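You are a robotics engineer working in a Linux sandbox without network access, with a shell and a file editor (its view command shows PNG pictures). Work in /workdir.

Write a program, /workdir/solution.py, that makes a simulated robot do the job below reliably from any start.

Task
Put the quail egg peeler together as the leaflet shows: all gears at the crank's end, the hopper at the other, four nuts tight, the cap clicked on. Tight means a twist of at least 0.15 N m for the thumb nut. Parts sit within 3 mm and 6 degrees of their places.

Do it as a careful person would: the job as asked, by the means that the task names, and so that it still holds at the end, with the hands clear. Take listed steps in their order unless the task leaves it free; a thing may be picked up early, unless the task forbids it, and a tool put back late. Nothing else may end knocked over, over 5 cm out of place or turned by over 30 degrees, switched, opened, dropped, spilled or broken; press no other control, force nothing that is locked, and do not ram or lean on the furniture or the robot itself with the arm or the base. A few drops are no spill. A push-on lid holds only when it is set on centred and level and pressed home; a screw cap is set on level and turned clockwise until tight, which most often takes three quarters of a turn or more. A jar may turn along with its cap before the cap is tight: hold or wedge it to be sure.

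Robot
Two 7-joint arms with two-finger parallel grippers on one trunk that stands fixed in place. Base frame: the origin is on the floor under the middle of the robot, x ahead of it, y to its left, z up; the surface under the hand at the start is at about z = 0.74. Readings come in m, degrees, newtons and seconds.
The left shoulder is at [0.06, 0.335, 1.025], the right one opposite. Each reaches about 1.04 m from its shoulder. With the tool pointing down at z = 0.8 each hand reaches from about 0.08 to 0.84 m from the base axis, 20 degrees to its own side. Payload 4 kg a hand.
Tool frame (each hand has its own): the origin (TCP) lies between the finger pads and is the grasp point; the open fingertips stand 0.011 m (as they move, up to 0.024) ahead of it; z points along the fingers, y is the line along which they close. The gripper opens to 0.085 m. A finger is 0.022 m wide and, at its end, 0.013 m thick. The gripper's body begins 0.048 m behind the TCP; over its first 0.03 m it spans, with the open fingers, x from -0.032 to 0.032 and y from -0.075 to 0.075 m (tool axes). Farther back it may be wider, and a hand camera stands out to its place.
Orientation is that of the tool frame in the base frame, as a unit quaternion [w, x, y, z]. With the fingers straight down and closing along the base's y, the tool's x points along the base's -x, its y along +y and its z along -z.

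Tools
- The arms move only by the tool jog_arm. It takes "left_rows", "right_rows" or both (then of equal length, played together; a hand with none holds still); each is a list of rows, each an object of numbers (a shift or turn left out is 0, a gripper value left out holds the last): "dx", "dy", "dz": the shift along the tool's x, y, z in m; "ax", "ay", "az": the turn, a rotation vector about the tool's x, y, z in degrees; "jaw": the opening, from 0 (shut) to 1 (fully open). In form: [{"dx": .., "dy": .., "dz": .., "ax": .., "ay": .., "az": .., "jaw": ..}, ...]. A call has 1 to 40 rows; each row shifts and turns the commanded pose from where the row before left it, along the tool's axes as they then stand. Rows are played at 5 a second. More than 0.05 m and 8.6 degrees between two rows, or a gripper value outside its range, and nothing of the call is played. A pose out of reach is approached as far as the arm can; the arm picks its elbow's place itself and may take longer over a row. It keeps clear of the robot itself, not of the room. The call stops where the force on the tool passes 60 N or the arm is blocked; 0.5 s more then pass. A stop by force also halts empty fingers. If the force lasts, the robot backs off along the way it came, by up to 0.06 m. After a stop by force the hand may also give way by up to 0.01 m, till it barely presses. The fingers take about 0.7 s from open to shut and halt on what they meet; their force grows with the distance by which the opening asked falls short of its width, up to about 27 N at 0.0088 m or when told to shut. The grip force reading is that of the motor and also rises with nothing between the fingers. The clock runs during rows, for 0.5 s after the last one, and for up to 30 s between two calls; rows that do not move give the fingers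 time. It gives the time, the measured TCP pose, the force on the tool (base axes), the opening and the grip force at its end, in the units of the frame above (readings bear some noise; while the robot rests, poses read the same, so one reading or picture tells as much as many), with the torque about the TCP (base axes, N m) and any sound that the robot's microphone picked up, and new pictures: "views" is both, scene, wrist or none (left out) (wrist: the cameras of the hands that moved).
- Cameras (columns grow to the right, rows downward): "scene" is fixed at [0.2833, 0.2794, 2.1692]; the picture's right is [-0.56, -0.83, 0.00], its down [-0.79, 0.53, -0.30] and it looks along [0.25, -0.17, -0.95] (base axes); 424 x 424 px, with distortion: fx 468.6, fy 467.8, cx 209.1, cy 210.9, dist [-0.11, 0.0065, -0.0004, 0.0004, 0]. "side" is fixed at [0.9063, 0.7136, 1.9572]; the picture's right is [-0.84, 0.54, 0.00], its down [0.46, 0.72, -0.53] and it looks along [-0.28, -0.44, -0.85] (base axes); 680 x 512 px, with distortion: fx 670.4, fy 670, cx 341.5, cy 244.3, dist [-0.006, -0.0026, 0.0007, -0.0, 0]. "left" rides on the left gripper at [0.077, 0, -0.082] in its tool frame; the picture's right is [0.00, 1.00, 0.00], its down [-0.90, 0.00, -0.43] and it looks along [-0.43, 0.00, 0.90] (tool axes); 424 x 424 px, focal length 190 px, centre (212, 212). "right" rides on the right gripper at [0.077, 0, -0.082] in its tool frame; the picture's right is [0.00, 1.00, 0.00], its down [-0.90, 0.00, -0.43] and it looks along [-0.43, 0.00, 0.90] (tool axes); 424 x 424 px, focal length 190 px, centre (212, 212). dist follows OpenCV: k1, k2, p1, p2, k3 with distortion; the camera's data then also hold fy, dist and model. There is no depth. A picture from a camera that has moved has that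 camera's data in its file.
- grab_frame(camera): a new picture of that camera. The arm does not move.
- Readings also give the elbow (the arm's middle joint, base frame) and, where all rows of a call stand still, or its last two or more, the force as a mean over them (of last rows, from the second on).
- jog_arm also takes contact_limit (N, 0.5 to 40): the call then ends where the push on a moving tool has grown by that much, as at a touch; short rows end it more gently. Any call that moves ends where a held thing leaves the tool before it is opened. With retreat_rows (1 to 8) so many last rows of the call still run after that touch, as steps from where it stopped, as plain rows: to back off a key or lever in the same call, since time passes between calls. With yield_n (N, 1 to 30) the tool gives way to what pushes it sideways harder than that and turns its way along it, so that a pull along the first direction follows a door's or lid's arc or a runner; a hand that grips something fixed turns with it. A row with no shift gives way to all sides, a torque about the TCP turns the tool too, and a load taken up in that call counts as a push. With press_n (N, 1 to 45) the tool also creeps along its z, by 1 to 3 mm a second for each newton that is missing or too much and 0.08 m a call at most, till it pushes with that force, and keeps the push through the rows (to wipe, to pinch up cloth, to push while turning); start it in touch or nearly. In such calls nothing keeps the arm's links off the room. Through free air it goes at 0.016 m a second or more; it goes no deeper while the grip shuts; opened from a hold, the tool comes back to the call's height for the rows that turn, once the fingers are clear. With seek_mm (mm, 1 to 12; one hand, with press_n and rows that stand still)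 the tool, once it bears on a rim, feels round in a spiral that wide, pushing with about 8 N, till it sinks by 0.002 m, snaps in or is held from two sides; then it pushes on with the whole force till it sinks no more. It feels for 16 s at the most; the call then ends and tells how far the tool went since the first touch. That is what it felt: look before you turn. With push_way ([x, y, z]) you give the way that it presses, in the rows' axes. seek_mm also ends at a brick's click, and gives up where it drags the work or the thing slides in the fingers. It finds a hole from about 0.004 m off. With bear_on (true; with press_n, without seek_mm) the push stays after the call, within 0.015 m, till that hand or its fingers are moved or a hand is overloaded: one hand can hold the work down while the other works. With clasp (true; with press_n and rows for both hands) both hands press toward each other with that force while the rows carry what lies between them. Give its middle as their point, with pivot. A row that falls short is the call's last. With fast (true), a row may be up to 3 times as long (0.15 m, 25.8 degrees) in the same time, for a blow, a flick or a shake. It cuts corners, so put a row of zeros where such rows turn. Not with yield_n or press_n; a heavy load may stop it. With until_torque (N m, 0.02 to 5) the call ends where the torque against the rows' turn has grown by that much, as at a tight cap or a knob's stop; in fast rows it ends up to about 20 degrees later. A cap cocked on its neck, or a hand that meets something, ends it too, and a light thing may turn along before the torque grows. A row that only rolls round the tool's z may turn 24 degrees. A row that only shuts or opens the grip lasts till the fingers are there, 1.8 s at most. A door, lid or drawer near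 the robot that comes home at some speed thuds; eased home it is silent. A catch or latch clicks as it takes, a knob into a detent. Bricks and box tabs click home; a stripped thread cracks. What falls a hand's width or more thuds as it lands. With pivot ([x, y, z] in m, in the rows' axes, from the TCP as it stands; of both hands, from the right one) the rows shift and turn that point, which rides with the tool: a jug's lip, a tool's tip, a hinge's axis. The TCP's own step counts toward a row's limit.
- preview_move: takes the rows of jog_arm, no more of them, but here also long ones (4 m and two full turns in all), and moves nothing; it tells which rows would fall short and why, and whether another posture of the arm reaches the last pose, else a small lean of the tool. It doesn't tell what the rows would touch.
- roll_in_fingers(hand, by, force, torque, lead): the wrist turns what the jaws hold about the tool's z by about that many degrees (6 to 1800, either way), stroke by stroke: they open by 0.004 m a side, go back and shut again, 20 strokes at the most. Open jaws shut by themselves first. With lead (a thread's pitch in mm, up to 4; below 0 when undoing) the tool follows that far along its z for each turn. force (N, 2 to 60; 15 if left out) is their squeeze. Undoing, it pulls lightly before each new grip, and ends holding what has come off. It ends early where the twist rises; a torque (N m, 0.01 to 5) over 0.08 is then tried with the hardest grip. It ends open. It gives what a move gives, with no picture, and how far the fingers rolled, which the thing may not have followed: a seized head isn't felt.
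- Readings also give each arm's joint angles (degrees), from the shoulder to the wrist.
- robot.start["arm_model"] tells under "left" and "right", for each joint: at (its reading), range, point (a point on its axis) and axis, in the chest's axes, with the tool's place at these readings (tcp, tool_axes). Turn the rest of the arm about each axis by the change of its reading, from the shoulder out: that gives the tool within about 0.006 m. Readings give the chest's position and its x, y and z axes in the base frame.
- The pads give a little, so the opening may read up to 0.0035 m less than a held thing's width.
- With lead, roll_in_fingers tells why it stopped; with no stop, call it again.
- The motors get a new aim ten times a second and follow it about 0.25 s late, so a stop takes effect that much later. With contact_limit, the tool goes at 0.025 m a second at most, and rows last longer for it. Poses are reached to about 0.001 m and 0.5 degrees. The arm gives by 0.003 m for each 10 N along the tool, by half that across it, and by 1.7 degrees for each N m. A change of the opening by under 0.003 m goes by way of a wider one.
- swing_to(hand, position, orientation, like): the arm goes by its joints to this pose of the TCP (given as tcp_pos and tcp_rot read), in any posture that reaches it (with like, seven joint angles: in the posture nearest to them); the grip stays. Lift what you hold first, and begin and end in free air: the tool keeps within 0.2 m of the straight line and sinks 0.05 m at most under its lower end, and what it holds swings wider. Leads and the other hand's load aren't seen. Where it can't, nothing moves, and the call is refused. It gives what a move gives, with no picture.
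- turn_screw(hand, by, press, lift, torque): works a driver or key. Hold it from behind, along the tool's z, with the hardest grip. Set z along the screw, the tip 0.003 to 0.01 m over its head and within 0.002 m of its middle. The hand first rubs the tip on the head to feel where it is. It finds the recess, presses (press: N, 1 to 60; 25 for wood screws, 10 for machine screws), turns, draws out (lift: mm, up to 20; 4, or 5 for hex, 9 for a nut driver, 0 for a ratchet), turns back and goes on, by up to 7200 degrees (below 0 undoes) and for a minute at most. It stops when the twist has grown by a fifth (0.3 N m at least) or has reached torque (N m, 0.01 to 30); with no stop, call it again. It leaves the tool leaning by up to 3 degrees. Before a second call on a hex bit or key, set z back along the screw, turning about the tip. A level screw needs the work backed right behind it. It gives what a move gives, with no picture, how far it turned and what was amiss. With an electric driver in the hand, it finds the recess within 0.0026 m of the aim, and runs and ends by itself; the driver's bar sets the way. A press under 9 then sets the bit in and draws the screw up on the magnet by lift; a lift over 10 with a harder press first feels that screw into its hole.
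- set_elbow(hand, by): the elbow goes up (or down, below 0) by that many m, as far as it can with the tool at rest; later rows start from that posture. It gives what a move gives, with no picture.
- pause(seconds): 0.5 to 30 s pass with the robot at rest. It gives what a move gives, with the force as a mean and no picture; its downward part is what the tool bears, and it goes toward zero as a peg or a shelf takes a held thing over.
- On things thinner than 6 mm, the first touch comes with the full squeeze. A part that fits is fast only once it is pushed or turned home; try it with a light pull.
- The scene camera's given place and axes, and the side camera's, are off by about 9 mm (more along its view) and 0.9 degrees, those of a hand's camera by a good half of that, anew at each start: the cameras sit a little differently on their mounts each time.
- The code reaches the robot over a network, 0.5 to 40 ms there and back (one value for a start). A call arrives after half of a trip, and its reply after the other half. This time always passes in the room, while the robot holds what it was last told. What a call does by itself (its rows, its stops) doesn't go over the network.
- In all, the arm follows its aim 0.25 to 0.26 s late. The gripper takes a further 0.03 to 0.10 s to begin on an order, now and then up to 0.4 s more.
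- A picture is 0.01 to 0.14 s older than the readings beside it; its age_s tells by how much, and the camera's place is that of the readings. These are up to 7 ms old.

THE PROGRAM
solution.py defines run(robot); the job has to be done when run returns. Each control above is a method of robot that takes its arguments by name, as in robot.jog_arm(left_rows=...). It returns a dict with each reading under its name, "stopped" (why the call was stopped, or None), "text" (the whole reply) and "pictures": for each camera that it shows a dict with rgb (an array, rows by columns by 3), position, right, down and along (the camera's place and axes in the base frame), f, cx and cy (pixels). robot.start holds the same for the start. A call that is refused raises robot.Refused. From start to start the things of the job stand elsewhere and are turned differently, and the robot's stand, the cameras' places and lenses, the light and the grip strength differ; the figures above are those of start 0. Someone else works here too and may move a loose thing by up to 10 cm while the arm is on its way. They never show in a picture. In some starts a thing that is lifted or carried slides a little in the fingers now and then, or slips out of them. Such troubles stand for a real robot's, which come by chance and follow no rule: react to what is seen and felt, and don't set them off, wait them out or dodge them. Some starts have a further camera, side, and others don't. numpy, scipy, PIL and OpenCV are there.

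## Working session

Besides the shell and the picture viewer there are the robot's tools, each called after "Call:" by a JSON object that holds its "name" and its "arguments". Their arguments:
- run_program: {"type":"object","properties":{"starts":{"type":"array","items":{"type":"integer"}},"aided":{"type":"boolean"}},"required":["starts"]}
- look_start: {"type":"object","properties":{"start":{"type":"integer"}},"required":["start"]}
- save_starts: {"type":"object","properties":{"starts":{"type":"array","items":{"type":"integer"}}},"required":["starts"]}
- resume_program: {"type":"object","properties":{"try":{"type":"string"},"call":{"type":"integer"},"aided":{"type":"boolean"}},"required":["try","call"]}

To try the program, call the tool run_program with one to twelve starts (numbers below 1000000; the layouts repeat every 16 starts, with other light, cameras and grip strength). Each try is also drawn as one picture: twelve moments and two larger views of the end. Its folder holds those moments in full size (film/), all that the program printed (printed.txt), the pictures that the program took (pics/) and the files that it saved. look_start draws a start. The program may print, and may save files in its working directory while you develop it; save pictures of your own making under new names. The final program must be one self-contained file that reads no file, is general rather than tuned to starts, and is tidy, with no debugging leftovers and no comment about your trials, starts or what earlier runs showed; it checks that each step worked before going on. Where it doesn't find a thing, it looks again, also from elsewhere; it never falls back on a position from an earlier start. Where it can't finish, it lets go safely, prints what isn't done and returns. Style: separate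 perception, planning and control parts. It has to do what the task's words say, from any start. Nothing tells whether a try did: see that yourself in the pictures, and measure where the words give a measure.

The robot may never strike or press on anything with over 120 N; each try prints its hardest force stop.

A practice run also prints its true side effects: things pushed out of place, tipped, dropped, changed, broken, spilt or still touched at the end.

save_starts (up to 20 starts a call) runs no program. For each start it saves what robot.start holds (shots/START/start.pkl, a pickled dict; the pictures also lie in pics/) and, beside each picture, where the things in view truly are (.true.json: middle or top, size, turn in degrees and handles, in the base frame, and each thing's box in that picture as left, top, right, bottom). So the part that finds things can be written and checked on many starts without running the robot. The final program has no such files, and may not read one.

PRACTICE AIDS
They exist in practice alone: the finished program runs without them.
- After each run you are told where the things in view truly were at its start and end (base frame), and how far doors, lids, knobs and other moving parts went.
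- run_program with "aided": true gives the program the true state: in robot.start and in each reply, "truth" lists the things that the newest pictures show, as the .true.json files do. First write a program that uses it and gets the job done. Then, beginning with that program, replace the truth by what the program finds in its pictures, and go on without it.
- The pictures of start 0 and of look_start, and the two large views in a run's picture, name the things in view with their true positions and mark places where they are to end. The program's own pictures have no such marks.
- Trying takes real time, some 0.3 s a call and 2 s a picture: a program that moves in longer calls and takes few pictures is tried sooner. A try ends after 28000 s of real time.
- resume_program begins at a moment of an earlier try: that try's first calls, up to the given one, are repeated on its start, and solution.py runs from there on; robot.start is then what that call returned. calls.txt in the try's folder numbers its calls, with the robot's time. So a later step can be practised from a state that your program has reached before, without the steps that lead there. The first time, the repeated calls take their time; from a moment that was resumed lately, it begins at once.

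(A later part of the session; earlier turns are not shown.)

Call:
{"name": "run_program", "arguments": {"starts": [86,92,93,90,95,81], "aided": true}}

```text
start 86: the program ran to its end; ended at 1403 s after 483 calls; force stops 0; side effects: none; picture: runs/024_start86/film.png
truly, at the start (base frame, m): peeler housing middle [0.529, 0.163, 0.806], turned 180.0 degrees; shell basket middle [0.519, 0.456, 0.765], turned -89.0 degrees; bearing plate middle [0.726, -0.077, 0.781], turned -91.0 degrees; clamp bar middle [0.489, -0.136, 0.76], turned -91.0 degrees; bearing plate middle [0.725, -0.201, 0.781], turned -91.0 degrees; clamp bar middle [0.533, -0.137, 0.76], turned -91.0 degrees; rubber roller middle [0.578, -0.14, 0.766], turned -91.0 degrees; rubber roller middle [0.624, -0.141, 0.766], turned -91.0 degrees; feed worm middle [0.67, -0.141, 0.766], turned -91.0 degrees; peeler hood middle [0.661, 0.46, 0.782], turned -89.0 degrees; egg hopper middle [0.675, 0.309, 0.771], turned -18.0 degrees; crown gear middle [0.559, 0.32, 0.772], turned 108.0 degrees; crank middle [0.421, 0.44, 0.767], turned 38.0 degrees; thumb nut middle [0.41, -0.042, 0.751], turned -158.0 degrees; thumb nut middle [0.421, -0.089, 0.755], turned -101.0 degrees; thumb nut middle [0.44, -0.166, 0.755], turned -91.0 degrees
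truly, at the end (base frame, m): peeler housing middle [0.472, 0.114, 0.806], turned 180.0 degrees; shell basket middle [0.487, 0.113, 0.767], turned -180.0 degrees; bearing plate middle [0.402, 0.114, 0.783], turned -91.0 degrees; clamp bar middle [0.571, 0.113, 0.82], turned -90.0 degrees; bearing plate middle [0.572, 0.113, 0.783], turned -90.0 degrees; clamp bar middle [0.401, 0.115, 0.82], turned -90.0 degrees; rubber roller middle [0.483, 0.141, 0.798], turned 180.0 degrees; rubber roller middle [0.482, 0.087, 0.798], turned 180.0 degrees; feed worm middle [0.482, 0.113, 0.806], turned 180.0 degrees; peeler hood middle [0.486, 0.114, 0.822], turned 180.0 degrees; egg hopper middle [0.525, 0.114, 0.863], turned -47.0 degrees; crown gear middle [0.362, 0.114, 0.824], turned 75.0 degrees; crank middle [0.337, 0.114, 0.867], turned -179.0 degrees; thumb nut middle [0.572, 0.181, 0.831], turned 30.0 degrees; thumb nut middle [0.401, 0.046, 0.832], turned 163.0 degrees; thumb nut middle [0.402, 0.182, 0.831], turned -137.0 degrees
While fitting the basket: the basket has left the fingers.
The peeler is put together.

start 92: the program ran to its end; ended at 1709 s after 571 calls; force stops 0; side effects: none; picture: runs/024_start92/film.png
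truly, at the start (base frame, m): peeler housing middle [0.509, 0.108, 0.806], turned -5.0 degrees; shell basket middle [0.527, 0.432, 0.765], turned -87.0 degrees; bearing plate middle [0.722, -0.135, 0.781], turned -89.0 degrees; clamp bar middle [0.487, -0.202, 0.76], turned -89.0 degrees; bearing plate middle [0.725, -0.259, 0.781], turned -89.0 degrees; clamp bar middle [0.531, -0.201, 0.76], turned -89.0 degrees; rubber roller middle [0.576, -0.203, 0.766], turned -89.0 degrees; rubber roller middle [0.622, -0.202, 0.766], turned -89.0 degrees; feed worm middle [0.668, -0.201, 0.766], turned -89.0 degrees; peeler hood middle [0.669, 0.439, 0.782], turned -87.0 degrees; egg hopper middle [0.686, 0.284, 0.771], turned 156.0 degrees; crown gear middle [0.579, 0.315, 0.772], turned 105.0 degrees; crank middle [0.431, 0.43, 0.767], turned -87.0 degrees; thumb nut middle [0.412, -0.062, 0.747], turned -1.0 degrees; thumb nut middle [0.382, -0.151, 0.747], turned -161.0 degrees; thumb nut middle [0.391, -0.197, 0.747], turned 87.0 degrees
truly, at the end (base frame, m): peeler housing middle [0.509, 0.11, 0.806], turned -6.0 degrees; shell basket middle [0.495, 0.11, 0.767], turned -6.0 degrees; bearing plate middle [0.579, 0.104, 0.783], turned -95.0 degrees; clamp bar middle [0.41, 0.12, 0.82], turned -95.0 degrees; bearing plate middle [0.41, 0.12, 0.783], turned -95.0 degrees; clamp bar middle [0.58, 0.104, 0.82], turned -96.0 degrees; rubber roller middle [0.502, 0.139, 0.798], turned -6.0 degrees; rubber roller middle [0.497, 0.085, 0.798], turned -6.0 degrees; feed worm middle [0.498, 0.112, 0.806], turned -5.0 degrees; peeler hood middle [0.495, 0.113, 0.822], turned -6.0 degrees; egg hopper middle [0.456, 0.117, 0.863], turned 135.0 degrees; crown gear middle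 [0.618, 0.099, 0.824], turned 85.0 degrees; crank middle [0.643, 0.097, 0.867], turned -7.0 degrees; thumb nut middle [0.416, 0.188, 0.831], turned 20.0 degrees; thumb nut middle [0.572, 0.036, 0.831], turned 157.0 degrees; thumb nut middle [0.586, 0.171, 0.832], turned -140.0 degrees
While fitting the nut: there is no way to take the nut to its place.
The peeler is put together.

start 93: the program ran to its end; ended at 1462 s after 509 calls; force stops 0; side effects: none; picture: runs/024_start93/film.png
truly, at the start (base frame, m): peeler housing middle [0.647, 0.041, 0.806], turned 10.0 degrees; shell basket middle [0.633, 0.376, 0.765], turned -90.0 degrees; bearing plate middle [0.82, -0.181, 0.781], turned -90.0 degrees; clamp bar middle [0.583, -0.243, 0.76], turned -90.0 degrees; bearing plate middle [0.82, -0.305, 0.781], turned -90.0 degrees; clamp bar middle [0.627, -0.243, 0.76], turned -90.0 degrees; rubber roller middle [0.673, -0.246, 0.766], turned -90.0 degrees; rubber roller middle [0.719, -0.246, 0.766], turned -90.0 degrees; feed worm middle [0.765, -0.246, 0.766], turned -90.0 degrees; peeler hood middle [0.775, 0.376, 0.782], turned -90.0 degrees; egg hopper middle [0.818, 0.226, 0.771], turned -173.0 degrees; crown gear middle [0.646, 0.255, 0.772], turned -11.0 degrees; crank middle [0.489, 0.377, 0.759], turned -100.0 degrees; thumb nut middle [0.584, -0.091, 0.747], turned -115.0 degrees; thumb nut middle [0.489, -0.215, 0.747], turned 171.0 degrees; thumb nut middle [0.488, -0.303, 0.747], turned 14.0 degrees
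truly, at the end (base frame, m): peeler housing middle [0.602, 0.004, 0.806], turned 10.0 degrees; shell basket middle [0.587, 0.001, 0.767], turned -170.0 degrees; bearing plate middle [0.671, 0.016, 0.783], turned -80.0 degrees; clamp bar middle [0.672, 0.016, 0.82], turned -80.0 degrees; bearing plate middle [0.503, -0.013, 0.783], turned -80.0 degrees; clamp bar middle [0.503, -0.014, 0.82], turned -80.0 degrees; rubber roller middle [0.587, 0.029, 0.798], turned 10.0 degrees; rubber roller middle [0.597, -0.025, 0.798], turned 10.0 degrees; feed worm middle [0.591, 0.002, 0.806], turned 10.0 degrees; peeler hood middle [0.587, 0.001, 0.822], turned 10.0 degrees; egg hopper middle [0.548, -0.006, 0.863], turned 166.0 degrees; crown gear middle [0.709, 0.022, 0.824], turned -120.0 degrees; crank middle [0.734, 0.027, 0.867], turned 10.0 degrees; thumb nut middle [0.515, -0.08, 0.831], turned -164.0 degrees; thumb nut middle [0.492, 0.054, 0.831], turned -174.0 degrees; thumb nut middle [0.682, -0.051, 0.831], turned -32.0 degrees
While fitting the nut: the nut has left the fingers.
The peeler is put together.

start 90: the program ran to its end; ended at 3415 s after 893 calls; force stops 0; side effects: none; picture: runs/024_start90/film.png
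truly, at the start (base frame, m): peeler housing middle [0.453, 0.038, 0.806], turned -98.0 degrees; shell basket middle [0.483, 0.376, 0.765], turned -90.0 degrees; bearing plate middle [0.67, -0.181, 0.781], turned -90.0 degrees; clamp bar middle [0.433, -0.243, 0.76], turned -90.0 degrees; bearing plate middle [0.67, -0.305, 0.781], turned -90.0 degrees; clamp bar middle [0.477, -0.243, 0.76], turned -90.0 degrees; rubber roller middle [0.523, -0.246, 0.766], turned -90.0 degrees; rubber roller middle [0.569, -0.246, 0.766], turned -90.0 degrees; feed worm middle [0.615, -0.246, 0.766], turned -90.0 degrees; peeler hood middle [0.625, 0.376, 0.782], turned -90.0 degrees; egg hopper middle [0.64, 0.245, 0.771], turned -90.0 degrees; crown gear middle [0.504, 0.243, 0.772], turned -107.0 degrees; crank middle [0.387, 0.378, 0.767], turned -90.0 degrees; thumb nut middle [0.351, -0.141, 0.75], turned 149.0 degrees; thumb nut middle [0.35, -0.211, 0.749], turned 121.0 degrees; thumb nut middle [0.353, -0.266, 0.751], turned 29.0 degrees
truly, at the end (base frame, m): peeler housing middle [0.45, 0.037, 0.806], turned -98.0 degrees; shell basket middle [0.453, 0.051, 0.767], turned -98.0 degrees; bearing plate middle [0.44, -0.032, 0.783], turned -8.0 degrees; clamp bar middle [0.44, -0.033, 0.82], turned -8.0 degrees; bearing plate middle [0.465, 0.136, 0.783], turned -8.0 degrees; clamp bar middle [0.464, 0.136, 0.82], turned -8.0 degrees; rubber roller middle [0.479, 0.045, 0.798], turned -98.0 degrees; rubber roller middle [0.425, 0.051, 0.798], turned -98.0 degrees; feed worm middle [0.452, 0.048, 0.806], turned -98.0 degrees; peeler hood middle [0.453, 0.052, 0.822], turned -98.0 degrees; egg hopper middle [0.459, 0.093, 0.863], turned -112.0 degrees; crown gear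 middle [0.435, -0.071, 0.824], turned -137.0 degrees; crank middle [0.431, -0.096, 0.867], turned -98.0 degrees; thumb nut middle [0.532, 0.127, 0.831], turned 85.0 degrees; thumb nut middle [0.508, -0.042, 0.832], turned -21.0 degrees; thumb nut middle [0.397, 0.146, 0.831], turned 11.0 degrees
While fitting the plate: the plate has left the fingers.
While fitting the plate: there is no way to take the plate to its place.
While fitting the nut: the fingers did not close on the nut as planned.
While fitting the gear: the fingers did not close on the gear as planned.
While fitting the gear: the gear does not sit in its place.
The peeler is put together.

start 95: the program ran to its end; ended at 1539 s after 518 calls; force stops 0; side effects: none; picture: runs/024_start95/film.png
truly, at the start (base frame, m): peeler housing middle [0.579, 0.029, 0.806], turned 2.0 degrees; shell basket middle [0.537, 0.378, 0.765], turned -93.0 degrees; bearing plate middle [0.723, -0.15, 0.781], turned -88.0 degrees; clamp bar middle [0.487, -0.218, 0.76], turned -88.0 degrees; bearing plate middle [0.726, -0.274, 0.781], turned -88.0 degrees; clamp bar middle [0.531, -0.217, 0.76], turned -88.0 degrees; rubber roller middle [0.577, -0.219, 0.766], turned -88.0 degrees; rubber roller middle [0.623, -0.217, 0.766], turned -88.0 degrees; feed worm middle [0.669, -0.216, 0.766], turned -88.0 degrees; peeler hood middle [0.678, 0.371, 0.782], turned -93.0 degrees; egg hopper middle [0.686, 0.239, 0.771], turned -93.0 degrees; crown gear middle [0.552, 0.253, 0.772], turned -26.0 degrees; crank middle [0.427, 0.358, 0.767], turned -144.0 degrees; thumb nut middle [0.387, -0.117, 0.747], turned -179.0 degrees; thumb nut middle [0.431, -0.169, 0.755], turned 18.0 degrees; thumb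 nut middle [0.403, -0.229, 0.748], turned 146.0 degrees
truly, at the end (base frame, m): peeler housing middle [0.544, 0.046, 0.806], turned 3.0 degrees; shell basket middle [0.53, 0.045, 0.767], turned -177.0 degrees; bearing plate middle [0.614, 0.05, 0.783], turned -87.0 degrees; clamp bar middle [0.444, 0.041, 0.82], turned -87.0 degrees; bearing plate middle [0.445, 0.041, 0.783], turned -87.0 degrees; clamp bar middle [0.615, 0.05, 0.82], turned -87.0 degrees; rubber roller middle [0.535, 0.019, 0.798], turned 3.0 degrees; rubber roller middle [0.532, 0.074, 0.798], turned 3.0 degrees; feed worm middle [0.534, 0.046, 0.806], turned 3.0 degrees; peeler hood middle [0.529, 0.045, 0.822], turned 3.0 degrees; egg hopper middle [0.489, 0.041, 0.863], turned -118.0 degrees; crown gear middle [0.653, 0.052, 0.824], turned -50.0 degrees; crank middle [0.679, 0.053, 0.866], turned 4.0 degrees; thumb nut middle [0.611, 0.118, 0.832], turned -24.0 degrees; thumb nut middle [0.441, 0.109, 0.831], turned 48.0 degrees; thumb nut middle [0.448, -0.027, 0.831], turned 108.0 degrees
While fitting the nut: there is no way to take the nut to its place.
The peeler is put together.

start 81: the program ran to its end; ended at 1480 s after 492 calls; force stops 0; side effects: none; picture: runs/024_start81/film.png
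truly, at the start (base frame, m): peeler housing middle [0.611, -0.006, 0.806], turned 88.0 degrees; shell basket middle [0.531, 0.296, 0.765], turned -76.0 degrees; bearing plate middle [0.717, -0.22, 0.781], turned -88.0 degrees; clamp bar middle [0.482, -0.288, 0.76], turned -88.0 degrees; bearing plate middle [0.72, -0.344, 0.781], turned -88.0 degrees; clamp bar middle [0.526, -0.287, 0.76], turned -88.0 degrees; rubber roller middle [0.571, -0.289, 0.766], turned -88.0 degrees; rubber roller middle [0.617, -0.288, 0.766], turned -88.0 degrees; feed worm middle [0.663, -0.286, 0.766], turned -88.0 degrees; peeler hood middle [0.675, 0.323, 0.782], turned -93.0 degrees; egg hopper middle [0.684, 0.191, 0.771], turned -93.0 degrees; crown gear middle [0.573, 0.166, 0.772], turned -2.0 degrees; crank middle [0.41, 0.366, 0.767], turned -14.0 degrees; thumb nut middle [0.434, -0.219, 0.755], turned 137.0 degrees; thumb nut middle [0.433, -0.26, 0.755], turned -88.0 degrees; thumb nut middle [0.41, -0.31, 0.755], turned 65.0 degrees
truly, at the end (base frame, m): peeler housing middle [0.61, -0.007, 0.806], turned 87.0 degrees; shell basket middle [0.609, -0.021, 0.767], turned -92.0 degrees; bearing plate middle [0.613, 0.063, 0.783], turned 177.0 degrees; clamp bar middle [0.614, 0.063, 0.82], turned -3.0 degrees; bearing plate middle [0.605, -0.107, 0.783], turned -3.0 degrees; clamp bar middle [0.605, -0.106, 0.82], turned 177.0 degrees; rubber roller middle [0.637, -0.019, 0.798], turned 87.0 degrees; rubber roller middle [0.582, -0.017, 0.798], turned 87.0 degrees; feed worm middle [0.609, -0.018, 0.806], turned 87.0 degrees; peeler hood middle [0.61, -0.021, 0.822], turned 87.0 degrees; egg hopper middle [0.609, -0.061, 0.863], turned -108.0 degrees; crown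 gear middle [0.614, 0.102, 0.824], turned 4.0 degrees; crank middle [0.616, 0.127, 0.867], turned 87.0 degrees; thumb nut middle [0.537, -0.104, 0.831], turned 165.0 degrees; thumb nut middle [0.545, 0.066, 0.831], turned -60.0 degrees; thumb nut middle [0.681, 0.06, 0.831], turned 105.0 degrees
While fitting the nut: the fingers met something before they were round the nut.
The peeler is put together.
```

```bash
cd /workdir && cat dev/lg.sh && for r in 86 92 93 90 95 81; do echo == $r; grep -n -E "^(PRINT|END)" runs/024_start$r/log.txt; done; grep -n "^TASK" runs/024_start90/log.txt | cut -c1-100
```

```text
#!/bin/bash
# lg.sh run from_task [to_task]: the log without plain moves
awk -v a="$2" -v b="${3:-99}" '/^TASK/{on=($2>=a && $2<=b)} on' /workdir/runs/$1/log.txt | grep -v -E '^   \[[0-9]+\] t=.*\] $' | sed -E 's/ j=\[[^]]*\]//; s/: the force on the tool changed.*/ touch/; s/ lag [0-9.]+//; s/ [0-9.]+s$//; s/-0\.0([],])/0\1/g; s/([[ ])0\.0([],])/\10\2/g; s/, /,/g' | cut -c1-${W:-190}
== 86
238:PRINT While fitting the basket: the basket has left the fingers.
965:PRINT The peeler is put together.
967:END t=1403 wall 22:03:55
== 92
851:PRINT While fitting the nut: there is no way to take the nut to its place.
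1266:PRINT The peeler is put together.
1268:END t=1709 wall 22:12:26
== 93
539:PRINT While fitting the nut: the nut has left the fingers.
1045:PRINT The peeler is put together.
1047:END t=1462 wall 22:04:10
== 90
501:PRINT While fitting the plate: the plate has left the fingers.
1119:PRINT While fitting the plate: there is no way to take the plate to its place.
2006:PRINT While fitting the nut: the fingers did not close on the nut as planned.
2311:PRINT While fitting the gear: the fingers did not close on the gear as planned.
2367:PRINT While fitting the gear: the gear does not sit in its place.
2483:PRINT The peeler is put together.
2485:END t=3415 wall 22:57:25
== 95
664:PRINT While fitting the nut: there is no way to take the nut to its place.
1069:PRINT The peeler is put together.
1071:END t=1539 wall 22:09:37
== 81
596:PRINT While fitting the nut: the fingers met something before they were round the nut.
980:PRINT The peeler is put together.
982:END t=1480 wall 22:05:56
1:TASK 0 finding the parts () after call 0 t=0 wall 21:12:37
456:TASK 1 bringing the housing within reach () after call 104 t=506 wall 21:33:22
457:TASK 2 fitting the basket (0,) after call 104 t=506 wall 21:33:22
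486:TASK 3 fitting the plate (1,) after call 121 t=551 wall 21:34:22
1115:TASK 4 fitting the plate (2,) after call 294 t=1441 wall 22:02:44
1697:TASK 5 fitting the roller (3,) after call 459 t=2205 wall 22:24:24
1727:TASK 6 fitting the roller (4,) after call 477 t=2238 wall 22:25:12
1758:TASK 7 fitting the worm (5,) after call 496 t=2268 wall 22:25:59
1789:TASK 8 fitting the bar (6,) after call 515 t=2299 wall 22:26:31
1818:TASK 9 fitting the bar (7,) after call 532 t=2327 wall 22:27:17
1858:TASK 10 fitting the nut (8,) after call 558 t=2365 wall 22:28:16
1890:TASK 11 running a nut down (8,) after call 577 t=2402 wall 22:29:15
1907:TASK 12 fitting the nut (9,) after call 588 t=2472 wall 22:31:19
1939:TASK 13 tightening a nut (9,) after call 607 t=2500 wall 22:31:51
1963:TASK 14 tightening a nut (8,) after call 623 t=2603 wall 22:34:57
1981:TASK 15 tightening a nut (9,) after call 633 t=2652 wall 22:36:17
1993:TASK 16 fitting the nut (10,) after call 639 t=2670 wall 22:36:45
2082:TASK 17 running a nut down (10,) after call 674 t=2758 wall 22:38:55
2099:TASK 18 fitting the nut (11,) after call 685 t=2838 wall 22:41:32
2181:TASK 19 tightening a nut (11,) after call 720 t=2984 wall 22:45:24
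2204:TASK 20 tightening a nut (10,) after call 735 t=3087 wall 22:48:45
2221:TASK 21 tightening a nut (11,) after call 744 t=3125 wall 22:49:41
2233:TASK 22 fitting the hood (12,) after call 750 t=3145 wall 22:50:19
2266:TASK 23 fitting the hopper (13,) after call 770 t=3185 wall 22:51:21
2298:TASK 24 fitting the gear (14,) after call 789 t=3215 wall 22:52:11
2397:TASK 25 fitting the crank (15,) after call 844 t=3332 wall 22:55:22
2429:TASK 26 fitting the cap (16,) after call 863 t=3364 wall 22:56:05
2464:TASK 27 checking the peeler () after call 886 t=3398 wall 22:57:07
```

View /workdir/runs/024_start90/film.png

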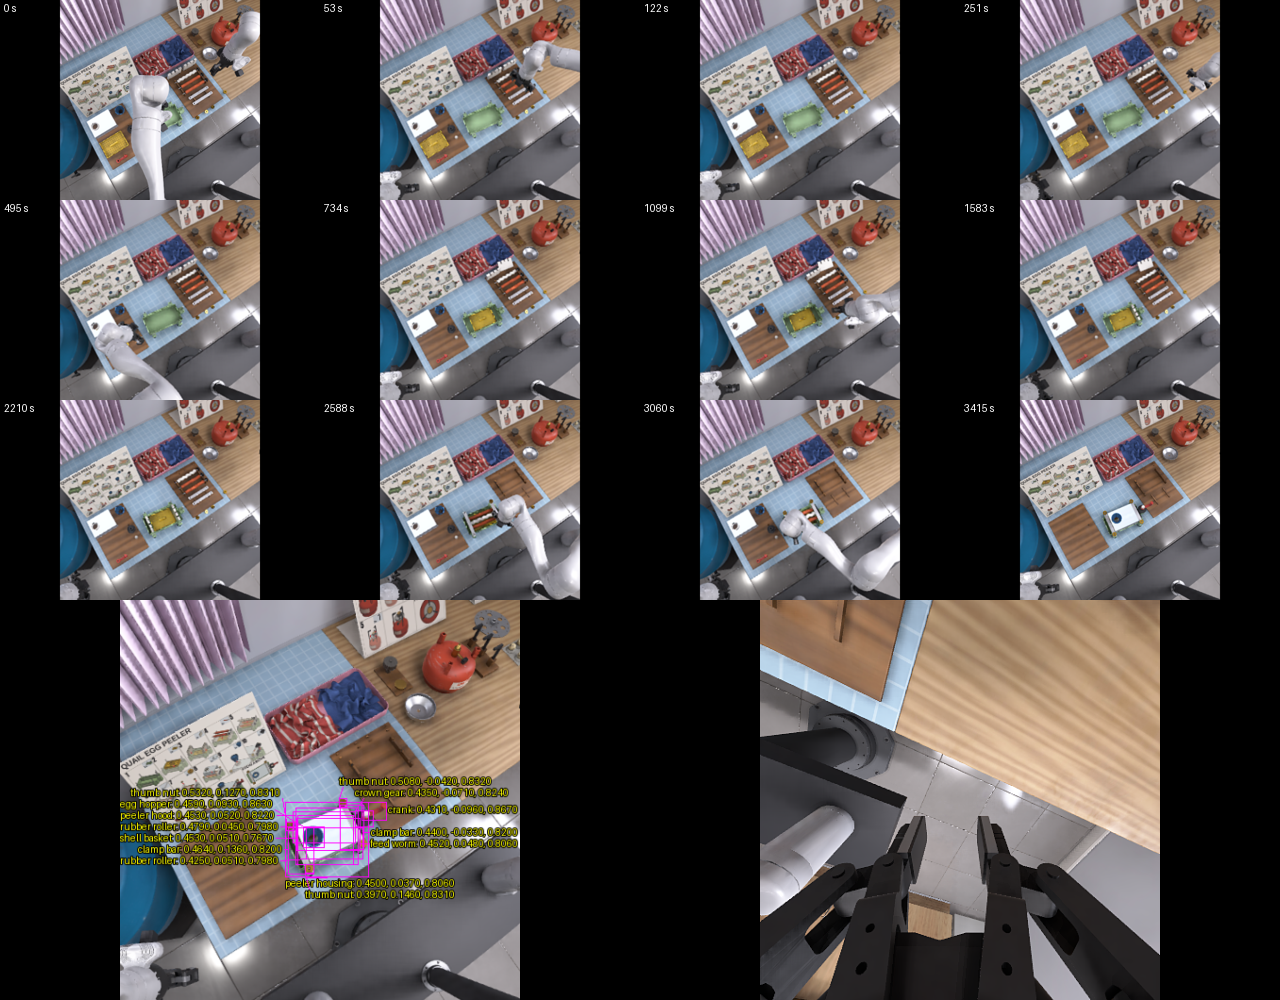

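```bash
cd /workdir && W=170 dev/lg.sh 024_start90 0 0 | grep -v -E "picture|^  refit|boss|refine" | awk '/search/{s=$0; getline n; if (n ~ /^     /) print s, n; else {print s; print n}; next} /^     [0-9]/{next} {print}' | cut -c1-170 | head -120
```

```text
TASK 0 finding the parts () after call 0 t=0 wall 21:12:37
  search housing      0.58 [448.1,55.2,735.4] yaw -99.8 tilt [1.2,-0.6] true-fit [8.1,-1.1,5.0] yaw -98.0 tilt 0
  calibrate right [454.7,53.2,739.6] yaw -97.8 tilt [-0.1,0] [0.78,0.85,0.83,0.83] mount [6.3 5.4 3.7] [-0.33 -0.27  0.01]
  calibrate left [455.3,51.4,740.5] yaw -97.3 tilt [-0.2,0.2] [0.83,0.87,0.87,0.88] mount [ 1.  -2.9  6.1] [ 0.16  0.14 -0.87]
  search basket      0.77 [482.8,374.4,747.9] yaw 90.5 tilt [1.2,0.9] true-fit [-0.1,1.9,0.2] yaw -90.0 tilt 0
  search roller      0.68 [521.9,-242.9,766.7] yaw -89.8 tilt [-0.1,-5.2] true-fit [1.1,-0.1,-0.7] yaw -90.0 tilt 11
  search hood      0.74 [624.7,376.0,748.8] yaw -89.2 tilt [0.4,-0.2] true-fit [0.5,0.3,-0.8] yaw -90.0 tilt 0
  search plate      0.75 [669.6,-304.4,748.3] yaw 89.7 tilt [0.1,-0.2] true-fit [0.6,-0.5,-0.3] yaw -90.0 tilt 0
  search worm      0.69 [613.5,-242.4,767.9] yaw -89.8 tilt [-0.2,0.1] true-fit [1.5,-0.6,-1.9] yaw -90.0 tilt 11
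  search bar      0.79 [475.9,-242.8,757.3] yaw 90.0 tilt [0.2,6.0] true-fit [0.7,-0.2,-1.3] yaw -90.0 tilt 0
  search hopper      0.69 [640.7,244.8,748.9] yaw 3.0 tilt [-0.5,0.1] true-fit [-0.8,0.1,-1.3] yaw -90.0 tilt 0
  search gear      0.61 [504.2,239.9,746.9] yaw -2.2 tilt [-1.1,0.8] true-fit [-0.5,2.6,1.1] yaw -107.0 tilt 0
  search crank      0.79 [386.0,400.9,747.4] yaw -90.3 tilt [1.8,-0.5] true-fit [1.3,2.7,1.4] yaw -90.0 tilt 0
  search nut      0.69 [349.9,-211.0,741.0] yaw -4.0 tilt [0.3,-7.5] true-fit [1.0,0.1,1.0] yaw 121.0 tilt 14
  search cap      0.65 [448.2,240.9,749.1] yaw -3.1 tilt [-0.2,-1.9] 
  search roller      0.60 [568.6,-242.7,765.2] yaw -90.2 tilt [-0.3,2.4] true-fit [0.4,-0.3,0.8] yaw -90.0 tilt 11
  search roller      0.81 [568.5,-242.9,764.6] yaw -89.9 tilt [0.4,1.3] true-fit [0.5,-0.1,1.4] yaw -90.0 tilt 11
  make_out roller near [568.0,-246.0] [568.3,-242.9,766.0] yaw -90.0 tilt [0,0] true-fit [0.7,-0.1,0] yaw -90.0 tilt 11
  search gear      0.60 [504.5,241.2,747.2] yaw -1.3 tilt [0,0.4] true-fit [-0.7,1.8,0.8] yaw -107.0 tilt 0
  search gear      0.41 [507.5,222.0,755.4] yaw 101.0 tilt [-53.3,-7.3] true-fit [-0.9,1.8,2.5] yaw -107.0 tilt 0
  search gear      0.70 [503.9,241.9,747.2] yaw 1.5 tilt [0.3,0.1] true-fit [0.1,1.3,0.8] yaw -107.0 tilt 0
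  search gear      0.45 [511.9,222.8,758.8] yaw 116.6 tilt [-54.2,-21.9] true-fit [-0.3,1.2,0.7] yaw -107.0 tilt 0
  make_out gear near [505.0,240.0] [503.9,241.7,748.0] yaw 1.8 tilt [0,0] true-fit [0.1,1.3,0] yaw -107.0 tilt 0
  search nut      0.66 [349.3,-211.1,741.1] yaw 4.3 tilt [1.0,-2.0] true-fit [1.0,0.2,0.9] yaw 121.0 tilt 14
  search nut      0.63 [343.8,-143.8,754.5] yaw 14.2 tilt [-7.5,86.2] true-fit [0.2,2.2,-5.0] yaw 149.0 tilt 37
  search nut      0.66 [346.8,-206.8,748.5] yaw -46.2 tilt [33.3,32.5] true-fit [-0.3,-0.6,-4.3] yaw 121.0 tilt 14
  search nut      0.61 [348.2,-211.3,758.6] yaw -178.2 tilt [-58.6,168.1] true-fit [1.6,0.2,-2.6] yaw 121.0 tilt 14
  search nut      0.88 [388.2,-402.0,739.4] yaw -0.0 tilt [0.3,-0.1] true-fit [-35.2,136.0,4.6] yaw 29.0 tilt 51
  search nut      0.71 [391.6,-407.7,751.5] yaw 107.5 tilt [-77.8,-40.2] true-fit [-35.4,135.5,-0.8] yaw 29.0 tilt 51
  search nut      0.79 [389.4,-407.9,743.3] yaw 105.1 tilt [-45.2,-12.8] true-fit [-35.0,137.0,2.9] yaw 29.0 tilt 51
  search nut      0.75 [388.4,-402.6,756.9] yaw 179.8 tilt [-72.2,-164.7] true-fit [-35.4,136.6,1.1] yaw 29.0 tilt 51
  search nut      0.90 [388.4,-402.2,738.8] yaw 0.1 tilt [-0.2,-1.1] true-fit [-35.2,136.2,5.2] yaw 29.0 tilt 51
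  search nut      0.78 [344.6,-259.7,750.4] yaw -60.9 tilt [56.7,66.9] true-fit [3.0,-1.8,0.3] yaw 29.0 tilt 51
  search nut      0.75 [387.9,-408.2,743.1] yaw 86.1 tilt [-46.5,3.0] true-fit [-35.3,137.1,3.1] yaw 29.0 tilt 51
  search nut      0.75 [349.0,-210.3,757.8] yaw -179.9 tilt [177.1,15.2] true-fit [1.0,-0.5,-1.8] yaw 121.0 tilt 14
  make_out nut near [349.0,-211.0] [388.0,-402.1,740.0] yaw 0.1 tilt [0,0] true-fit [-35.0,136.1,4.0] yaw 29.0 tilt 51
  search nut      0.84 [348.1,-211.7,741.2] yaw -2.7 tilt [-2.0,-0.8] true-fit [2.0,0.5,0.8] yaw 121.0 tilt 14
  search nut      0.65 [350.9,-221.4,750.2] yaw 104.8 tilt [-83.7,-24.9] true-fit [1.1,3.7,-1.5] yaw 121.0 tilt 14
  search nut      0.79 [355.6,-139.6,744.4] yaw -169.4 tilt [4.0,-45.3] true-fit [0.4,-0.9,0.7] yaw 149.0 tilt 37
  search nut      0.69 [349.2,-140.6,759.3] yaw 179.8 tilt [146.3,-103.1] true-fit [1.8,-0.3,-2.3] yaw 149.0 tilt 37
  make_out nut near [352.0,-142.0] [354.1,-141.5,742.9] yaw 1.4 tilt [-7.3,-33.3] true-fit [0.7,-0.3,1.3] yaw 149.0 tilt 37
  search nut      0.82 [348.9,-211.9,741.0] yaw -3.4 tilt [-1.6,-1.6] true-fit [1.3,0.7,1.0] yaw 121.0 tilt 14
  search nut      0.78 [346.4,-203.8,751.0] yaw 18.3 tilt [86.6,24.5] true-fit [1.7,-0.5,-2.0] yaw 121.0 tilt 14
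  search nut      0.78 [347.0,-206.4,745.3] yaw -73.9 tilt [44.0,11.6] true-fit [1.7,0.2,-1.3] yaw 121.0 tilt 14
  search nut      0.75 [348.9,-210.0,757.5] yaw -179.9 tilt [176.6,21.7] true-fit [1.0,-0.8,-1.5] yaw 121.0 tilt 14
  search nut      0.83 [348.3,-211.5,740.7] yaw -3.0 tilt [-1.0,-1.6] true-fit [1.9,0.4,1.3] yaw 121.0 tilt 14
  search nut
  search nut
  search nut      0.69 [350.9,-266.1,759.4] yaw -175.4 tilt [-69.4,164.5] true-fit [2.0,0,-1.4] yaw 29.0 tilt 51
  make_out nut near [389.0,-402.0] [358.3,-265.7,745.9] yaw 10.4 tilt [-0.7,-56.0] true-fit [0.5,-0.3,1.2] yaw 29.0 tilt 51
  search nut      0.56 [451.3,241.5,742.3] yaw -1.6 tilt [1.0,0.4] true-fit [-100.3,-382.3,0.7] yaw 149.0 tilt 37
  search nut      0.41 [444.0,425.8,758.8] yaw 105.6 tilt [89.9,12.2] true-fit [-93.9,-559.9,-8.7] yaw 149.0 tilt 37
  search nut      0.52 [445.0,242.5,747.0] yaw -11.0 tilt [10.8,48.0] true-fit [-99.2,-382.3,-1.6] yaw 149.0 tilt 37
  search nut      0.51 [451.3,241.0,763.7] yaw 178.9 tilt [-69.7,-164.5] true-fit [-100.1,-382.1,-6.7] yaw 149.0 tilt 37
  search nut      0.50 [452.3,240.0,746.8] yaw -1.2 tilt [1.4,2.5] true-fit [-101.6,-380.8,-3.8] yaw 149.0 tilt 37
  search nut      0.43 [447.8,425.4,762.6] yaw 24.2 tilt [17.4,-89.4] true-fit [-89.9,-565.0,-12.5] yaw 149.0 tilt 37
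  search nut      0.48 [525.4,316.6,762.4] yaw -117.3 tilt [41.3,-22.9] true-fit [-171.9,-453.1,-17.2] yaw 149.0 tilt 37
  search nut      0.52 [449.8,238.2,764.3] yaw -171.7 tilt [-157.9,78.3] true-fit [-99.0,-379.7,-7.4] yaw 149.0 tilt 37
  make_out nut near [448.0,241.0] NONE
  search cap      0.77 [449.5,240.7,747.4] yaw 0.1 tilt [0,1.1] 
  search cap      0.74 [457.7,238.6,755.8] yaw 173.3 tilt [-12.8,-86.7] 
  search cap      0.69 [449.7,242.2,763.8] yaw 97.8 tilt [142.0,15.1] 
  search cap      0.73 [449.9,240.8,761.9] yaw -179.8 tilt [-2.1,-178.6] 
  search cap      0.82 [449.3,241.5,748.8] yaw -0.2 tilt [0.2,-1.0] 
  search cap      0.68 [442.8,236.5,756.9] yaw -152.5 tilt [-59.3,68.2] 
  search cap      0.67 [447.7,239.9,766.3] yaw -124.8 tilt [-112.2,87.5] 
  search cap      0.82 [449.1,241.5,763.1] yaw 179.9 tilt [-43.0,174.1] 
  make_out cap near [450.0,241.0] [449.2,241.5,748.0] yaw -0.2 tilt [0,0] 
  survey 
      housing [455.3,51.4,740.5] yaw -97.3 tilt [-0.2,0.2]
      board [524.4,-242.1,740.0] yaw 0.1 tilt [0,0]
      board [524.6,330.8,740.0] yaw 0.6 tilt [0,0]
      basket [483.1,374.5,748.0] yaw 90.6 tilt [0,0]
      roller [522.0,-242.9,766.0] yaw -89.8 tilt [0,0]
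      hood [624.9,375.8,748.0] yaw -89.2 tilt [0,0]
      plate [669.5,-304.6,748.0] yaw 89.8 tilt [0,0]
      plate [669.5,-180.7,748.0] yaw 90.1 tilt [0,0]
      worm [613.8,-242.6,766.0] yaw -89.7 tilt [0,0]
      bar [476.4,-242.9,756.0] yaw 90.0 tilt [0,0]
      bar [432.2,-243.0,756.0] yaw 90.0 tilt [0,0]
      hopper [641.3,244.9,748.0] yaw 3.0 tilt [0,0]
      crank [386.1,400.5,748.0] yaw -89.7 tilt [0,0]
      roller [568.3,-242.9,766.0] yaw -90.0 tilt [0,0]
      gear [503.9,241.7,748.0] yaw 1.8 tilt [0,0]
      nut [388.0,-402.1,740.0] yaw 0.1 tilt [0,0]
      nut [354.1,-141.5,742.9] yaw 1.4 tilt [-7.3,-33.3]
      nut [358.3,-265.7,745.9] yaw 10.4 tilt [-0.7,-56.0]
      cap [449.2,241.5,748.0] yaw -0.2 tilt [0,0]
```

```bash
cd /workdir && for r in 86 92 93 90 95 81; do echo == $r; grep -E "^TASK (1|10|22) |^END" runs/024_start$r/log.txt | sed -E 's/.*after call//'; grep -E "^  (make_out|survey|righting|relay)" runs/024_start$r/log.txt | cut -c1-200; done
```

```text
== 86
 47 t=180 wall 21:24:54
 212 t=498 wall 21:33:20
 386 t=1190 wall 21:55:50
END t=1403 wall 22:03:55
  make_out nut near [407.0, -43.0] [415.5, -43.0, 745.7] yaw -175.1 tilt [0.1, -47.0] true-fit [-0.4, 1.0, 0.5] yaw -158.0 tilt 50 77s
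  make_out cap near [467.0, 356.0] [467.8, 355.3, 748.0] yaw 0.0 tilt [0.0, 0.0]  63s
  survey 
  make_out basket near [519.0, 450.0] [525.6, 456.6, 748.0] yaw 90.4 tilt [-0.0, 0.0] true-fit [-0.6, 1.4, 0.0] yaw -89.0 tilt 0 22s
  righting [415.5, -43.0, 745.7] yaw -179.9 tilt [0.1, -47.0] right cost 6.6 grip [-8.0, 0.0, 27.0] tilt 45 skew 0 -> [600.0, -120.0, 749.3] yaw 75.0 tilt [-9.7, 2.6] world tilts 2 35 21s
  make_out nut near [600.0, -119.0] [601.0, -120.5, 748.0] yaw 0.0 tilt [0.0, 0.0] true-fit [1.0, 0.5, 0.0] yaw 91.0 tilt 0 37s
== 92
 85 t=415 wall 21:30:08
 266 t=718 wall 21:38:19
 469 t=1520 wall 22:06:16
END t=1709 wall 22:12:26
  make_out roller near [577.0, -203.0] [577.0, -200.2, 766.0] yaw -89.1 tilt [0.0, 0.0] true-fit [-1.1, 0.2, 0.0] yaw -89.0 tilt 11 62s
  make_out nut near [393.0, -197.0] [391.6, -197.3, 740.0] yaw -179.1 tilt [0.0, 0.0] true-fit [-0.6, 0.3, 0.0] yaw 87.0 tilt 0 103s
  make_out nut near [455.0, -343.0] NONE 125s
  make_out nut near [561.0, 495.0] NONE 66s
  make_out nut near [510.0, 294.0] [494.9, 389.9, 759.6] yaw -90.9 tilt [-1.4, -90.0] true-fit [-75.9, -452.0, -12.6] yaw -1.0 tilt 0 122s
  make_out cap near [509.0, 295.0] [509.3, 294.6, 748.0] yaw -0.0 tilt [0.0, 0.0]  53s
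  survey 
  righting [494.9, 389.9, 759.6] yaw 179.1 tilt [-1.4, -90.0] None ->  15s
  relay None -> None 21s
  make_out nut near [455.0, -340.0] [455.2, -333.1, 751.6] yaw -179.3 tilt [90.0, 1.1] true-fit [116.8, 376.1, 79.4] yaw 158.0 tilt 0 94s
  survey 
  righting [455.2, -333.1, 751.6] yaw -89.3 tilt [90.0, 1.1] right cost 10.9 grip [-17.0, 0.0, 20.0] tilt 57 skew 0 -> [630.0, -210.0, 750.9] yaw -60.0 tilt [17.3, 10.0] world tilts 33 37 16s
  make_out nut near [631.0, -212.0] [629.5, -211.7, 748.0] yaw 15.2 tilt [0.0, 0.0] true-fit [-57.5, 247.7, 76.0] yaw 158.0 tilt 0 47s
== 93
 56 t=229 wall 21:26:45
 224 t=543 wall 21:35:07
 403 t=1255 wall 21:57:45
END t=1462 wall 22:04:10
  make_out nut near [487.0, -302.0] [487.5, -302.9, 740.0] yaw -0.1 tilt [0.0, 0.0] true-fit [0.5, -0.1, 0.0] yaw 14.0 tilt 0 106s
  make_out nut near [516.0, -377.0] [516.3, -374.0, 743.7] yaw 7.2 tilt [29.8, -3.3] true-fit [-27.9, 74.5, -2.8] yaw 14.0 tilt 0 72s
  make_out cap near [570.0, 171.0] [570.2, 170.6, 740.0] yaw -1.2 tilt [0.0, 0.0]  73s
  survey 
  make_out nut near [517.0, -380.0] [482.9, -439.9, 740.0] yaw -0.0 tilt [0.0, 0.0] true-fit [5.1, 136.9, 0.0] yaw 14.0 tilt 0 90s
== 90
 104 t=506 wall 21:33:22
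 558 t=2365 wall 22:28:16
 750 t=3145 wall 22:50:19
END t=3415 wall 22:57:25
  make_out roller near [568.0, -246.0] [568.3, -242.9, 766.0] yaw -90.0 tilt [0.0, -0.0] true-fit [0.7, -0.1, 0.0] yaw -90.0 tilt 11 36s
  make_out gear near [505.0, 240.0] [503.9, 241.7, 748.0] yaw 1.8 tilt [0.0, 0.0] true-fit [0.1, 1.3, 0.0] yaw -107.0 tilt 0 70s
  make_out nut near [349.0, -211.0] [388.0, -402.1, 740.0] yaw 0.1 tilt [0.0, 0.0] true-fit [-35.0, 136.1, 4.0] yaw 29.0 tilt 51 132s
  make_out nut near [352.0, -142.0] [354.1, -141.5, 742.9] yaw 1.4 tilt [-7.3, -33.3] true-fit [0.7, -0.3, 1.3] yaw 149.0 tilt 37 60s
  make_out nut near [389.0, -402.0] [358.3, -265.7, 745.9] yaw 10.4 tilt [-0.7, -56.0] true-fit [0.5, -0.3, 1.2] yaw 29.0 tilt 51 135s
  make_out nut near [448.0, 241.0] NONE 139s
  make_out cap near [450.0, 241.0] [449.2, 241.5, 748.0] yaw -0.2 tilt [0.0, 0.0]  57s
  survey 
  make_out plate near [616.0, -227.0] [660.5, -281.1, 756.6] yaw -97.6 tilt [9.3, 59.9] true-fit [1.0, -0.5, -0.8] yaw -98.0 tilt 59 111s
  make_out roller near [522.0, -246.0] [568.1, -242.8, 766.0] yaw -90.0 tilt [-0.0, -0.0] true-fit [0.9, -0.2, 0.0] yaw -90.0 tilt 11 46s
  make_out roller near [569.0, -246.0] [522.1, -242.8, 766.0] yaw -90.0 tilt [0.0, 0.0] true-fit [0.9, -0.2, 0.0] yaw -90.0 tilt 11 21s
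  make_out plate near [669.0, -172.0] [660.6, -281.0, 756.7] yaw -97.6 tilt [9.3, 59.7] true-fit [1.0, -0.6, -1.0] yaw -98.0 tilt 59 118s
  make_out plate near [474.0, -239.0] [669.7, -171.9, 748.0] yaw 90.9 tilt [0.0, 0.0] true-fit [0.3, -0.1, -0.0] yaw -89.0 tilt 0 119s
  make_out worm near [615.0, -246.0] [614.1, -242.6, 766.0] yaw -89.6 tilt [0.0, 0.0] true-fit [0.8, -0.4, 0.0] yaw -90.0 tilt 11 47s
  make_out nut near [349.0, -211.0] [388.0, -402.1, 740.0] yaw 0.0 tilt [0.0, 0.0] true-fit [-35.0, 136.1, 3.0] yaw 29.0 tilt 51 201s
  make_out nut near [352.0, -142.0] [348.5, -211.2, 740.2] yaw 2.9 tilt [-0.2, -1.3] true-fit [1.7, 0.2, 1.8] yaw 121.0 tilt 14 223s
  make_out nut near [356.0, -267.0] [359.5, -265.3, 748.4] yaw 160.0 tilt [-0.2, -62.9] true-fit [-0.3, -0.8, -1.6] yaw 29.0 tilt 51 95s
  make_out nut near [448.0, 240.0] NONE 77s
  make_out nut near [387.0, -402.0] [355.4, -141.1, 745.4] yaw 180.0 tilt [-5.2, -44.4] true-fit [0.5, -0.5, -0.4] yaw 149.0 tilt 37 157s
  make_out cap near [449.0, 241.0] [449.1, 241.7, 748.0] yaw 0.1 tilt [0.0, 0.0]  69s
  survey 
  righting [660.6, -281.0, 756.7] yaw -97.6 tilt [9.3, 59.7] None ->  14s
  relay None -> None 6s
  make_out plate near [689.0, -286.0] [660.5, -281.2, 756.4] yaw -97.6 tilt [9.2, 59.9] true-fit [1.1, -0.4, -0.6] yaw -98.0 tilt 59 68s
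  make_out gear near [505.0, 241.0] [503.9, 241.6, 748.0] yaw 2.1 tilt [0.0, 0.0] true-fit [0.1, 1.4, 0.0] yaw -107.0 tilt 0 62s
  make_out nut near [349.0, -211.0] [387.9, -402.2, 740.0] yaw -0.2 tilt [0.0, 0.0] true-fit [-34.9, 136.2, 3.0] yaw 29.0 tilt 51 142s
  make_out nut near [388.0, -402.0] [354.4, -140.4, 741.5] yaw 1.8 tilt [-1.9, -32.7] true-fit [0.4, -0.8, 2.6] yaw 149.0 tilt 37 117s
  make_out nut near [351.0, -141.0] [351.1, -211.6, 742.0] yaw -150.4 tilt [-1.5, -14.8] true-fit [0.7, 0.4, 0.3] yaw 121.0 tilt 14 117s
  make_out nut near [352.0, -141.0] [358.2, -265.3, 747.2] yaw 161.7 tilt [-0.3, -55.6] true-fit [0.6, -0.7, -1.1] yaw 29.0 tilt 51 110s
  make_out cap near [449.0, 240.0] [449.2, 241.5, 748.0] yaw -0.0 tilt [0.0, 0.0]  58s
  survey 
  righting [660.5, -281.2, 756.4] yaw -97.6 tilt [9.2, 59.9] left cost 42.2 grip [-0.0, -21.0, 33.0] tilt 90 skew 0 -> [631.9, -68.5, 791.5] yaw 139.7 tilt [-23.3, -86.9] world tilts 34 69 11s
  make_out plate near [600.0, -60.0] [633.6, -72.8, 791.5] yaw -98.7 tilt [-22.8, -87.1] true-fit [-0.6, 1.5, -0.5] yaw -32.0 tilt 90 38s
  righting [633.6, -72.8, 791.5] yaw -98.7 tilt [-22.8, -87.1] left cost 9.1 grip [-48.0, 0.0, 50.0] tilt 45 skew 0 -> [630.0, -30.0, 740.0] yaw -105.0 tilt [0.0, 0.0] world tilts 45 45 6s
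  make_out plate near [630.0, -30.0] [628.3, -32.6, 740.0] yaw 75.0 tilt [-0.0, -0.0] true-fit [-0.3, 1.6, -0.0] yaw -105.0 tilt 0 39s
  make_out nut near [352.0, -140.0] [351.7, -126.7, 741.0] yaw -145.1 tilt [2.8, -21.1] true-fit [-0.2, -1.0, 1.5] yaw 120.0 tilt 18 41s
  righting [358.2, -265.3, 747.2] yaw 179.7 tilt [-0.3, -55.6] right cost 9.0 grip [-13.0, 0.0, 23.0] tilt 63 skew 0 -> [540.0, -240.0, 750.6] yaw 60.0 tilt [-17.3, 10.0] world tilts 7 43 30s
  righting [357.9, -265.6, 745.8] yaw 179.4 tilt [-0.5, -47.0] right cost 6.9 grip [-11.0, 0.0, 25.0] tilt 57 skew 0 -> [540.0, -240.0, 750.6] yaw 180.0 tilt [-0.0, -20.0] world tilts 10 37 32s
  make_out nut near [538.0, -240.0] [542.4, -239.6, 748.0] yaw 1.0 tilt [0.0, 0.0] true-fit [0.6, -0.4, 0.0] yaw 20.0 tilt 0 41s
  make_out gear near [505.0, 241.0] [549.4, 273.4, 748.0] yaw -1.5 tilt [0.0, 0.0] true-fit [0.6, 0.6, 0.0] yaw -103.0 tilt 0 29s
== 95
 48 t=177 wall 21:24:30
 217 t=482 wall 21:32:48
 417 t=1349 wall 22:03:09
END t=1539 wall 22:09:37
  make_out hopper near [685.0, 239.0] [685.7, 238.6, 748.0] yaw -1.4 tilt [0.0, 0.0] true-fit [0.3, 0.4, -0.4] yaw -93.0 tilt 0 56s
  make_out nut near [481.0, -398.0] [478.4, -401.4, 740.0] yaw -0.6 tilt [0.0, 0.0] true-fit [-75.4, 172.4, 1.0] yaw 146.0 tilt 13 63s
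  survey 
  righting [398.1, -229.0, 754.0] yaw 3.6 tilt [100.1, -149.6] right cost 27.4 grip [-8.0, 0.0, -14.0] tilt 177 skew 0 -> [454.9, -124.9, 763.7] yaw -45.0 tilt [-77.8, -77.8] world tilts 3 67 6s
  righting [397.9, -220.9, 757.3] yaw 114.8 tilt [113.4, 52.3] None ->  6s
  relay None -> None 7s
  make_out hood near [647.0, 387.0] [677.7, 370.2, 748.0] yaw -93.0 tilt [0.0, 0.0] true-fit [0.3, 0.8, 0.0] yaw -93.0 tilt 0 54s
  make_out hopper near [686.0, 239.0] [685.9, 238.5, 748.0] yaw -2.0 tilt [0.0, 0.0] true-fit [0.1, 0.5, -0.4] yaw -93.0 tilt 0 68s
  make_out cap near [463.0, 276.0] [463.4, 276.5, 748.0] yaw 0.0 tilt [0.0, 0.0]  91s
  survey 
== 81
 35 t=87 wall 21:20:43
 193 t=390 wall 21:28:49
 389 t=1289 wall 21:59:37
END t=1480 wall 22:05:56
  survey 
  righting [446.4, -427.9, 754.0] yaw -90.8 tilt [161.2, 80.1] right cost 18.2 grip [-4.0, 0.0, -14.0] tilt 171 skew 0 -> [510.0, 383.0, 763.7] yaw -90.0 tilt [-110.0, 0.0] world tilts 9 61 23s
  make_out nut near [448.0, -426.0] [447.4, -426.0, 740.0] yaw 128.2 tilt [0.0, 0.0] true-fit [92.6, 322.0, 85.0] yaw -51.0 tilt 0 103s
  survey 
```

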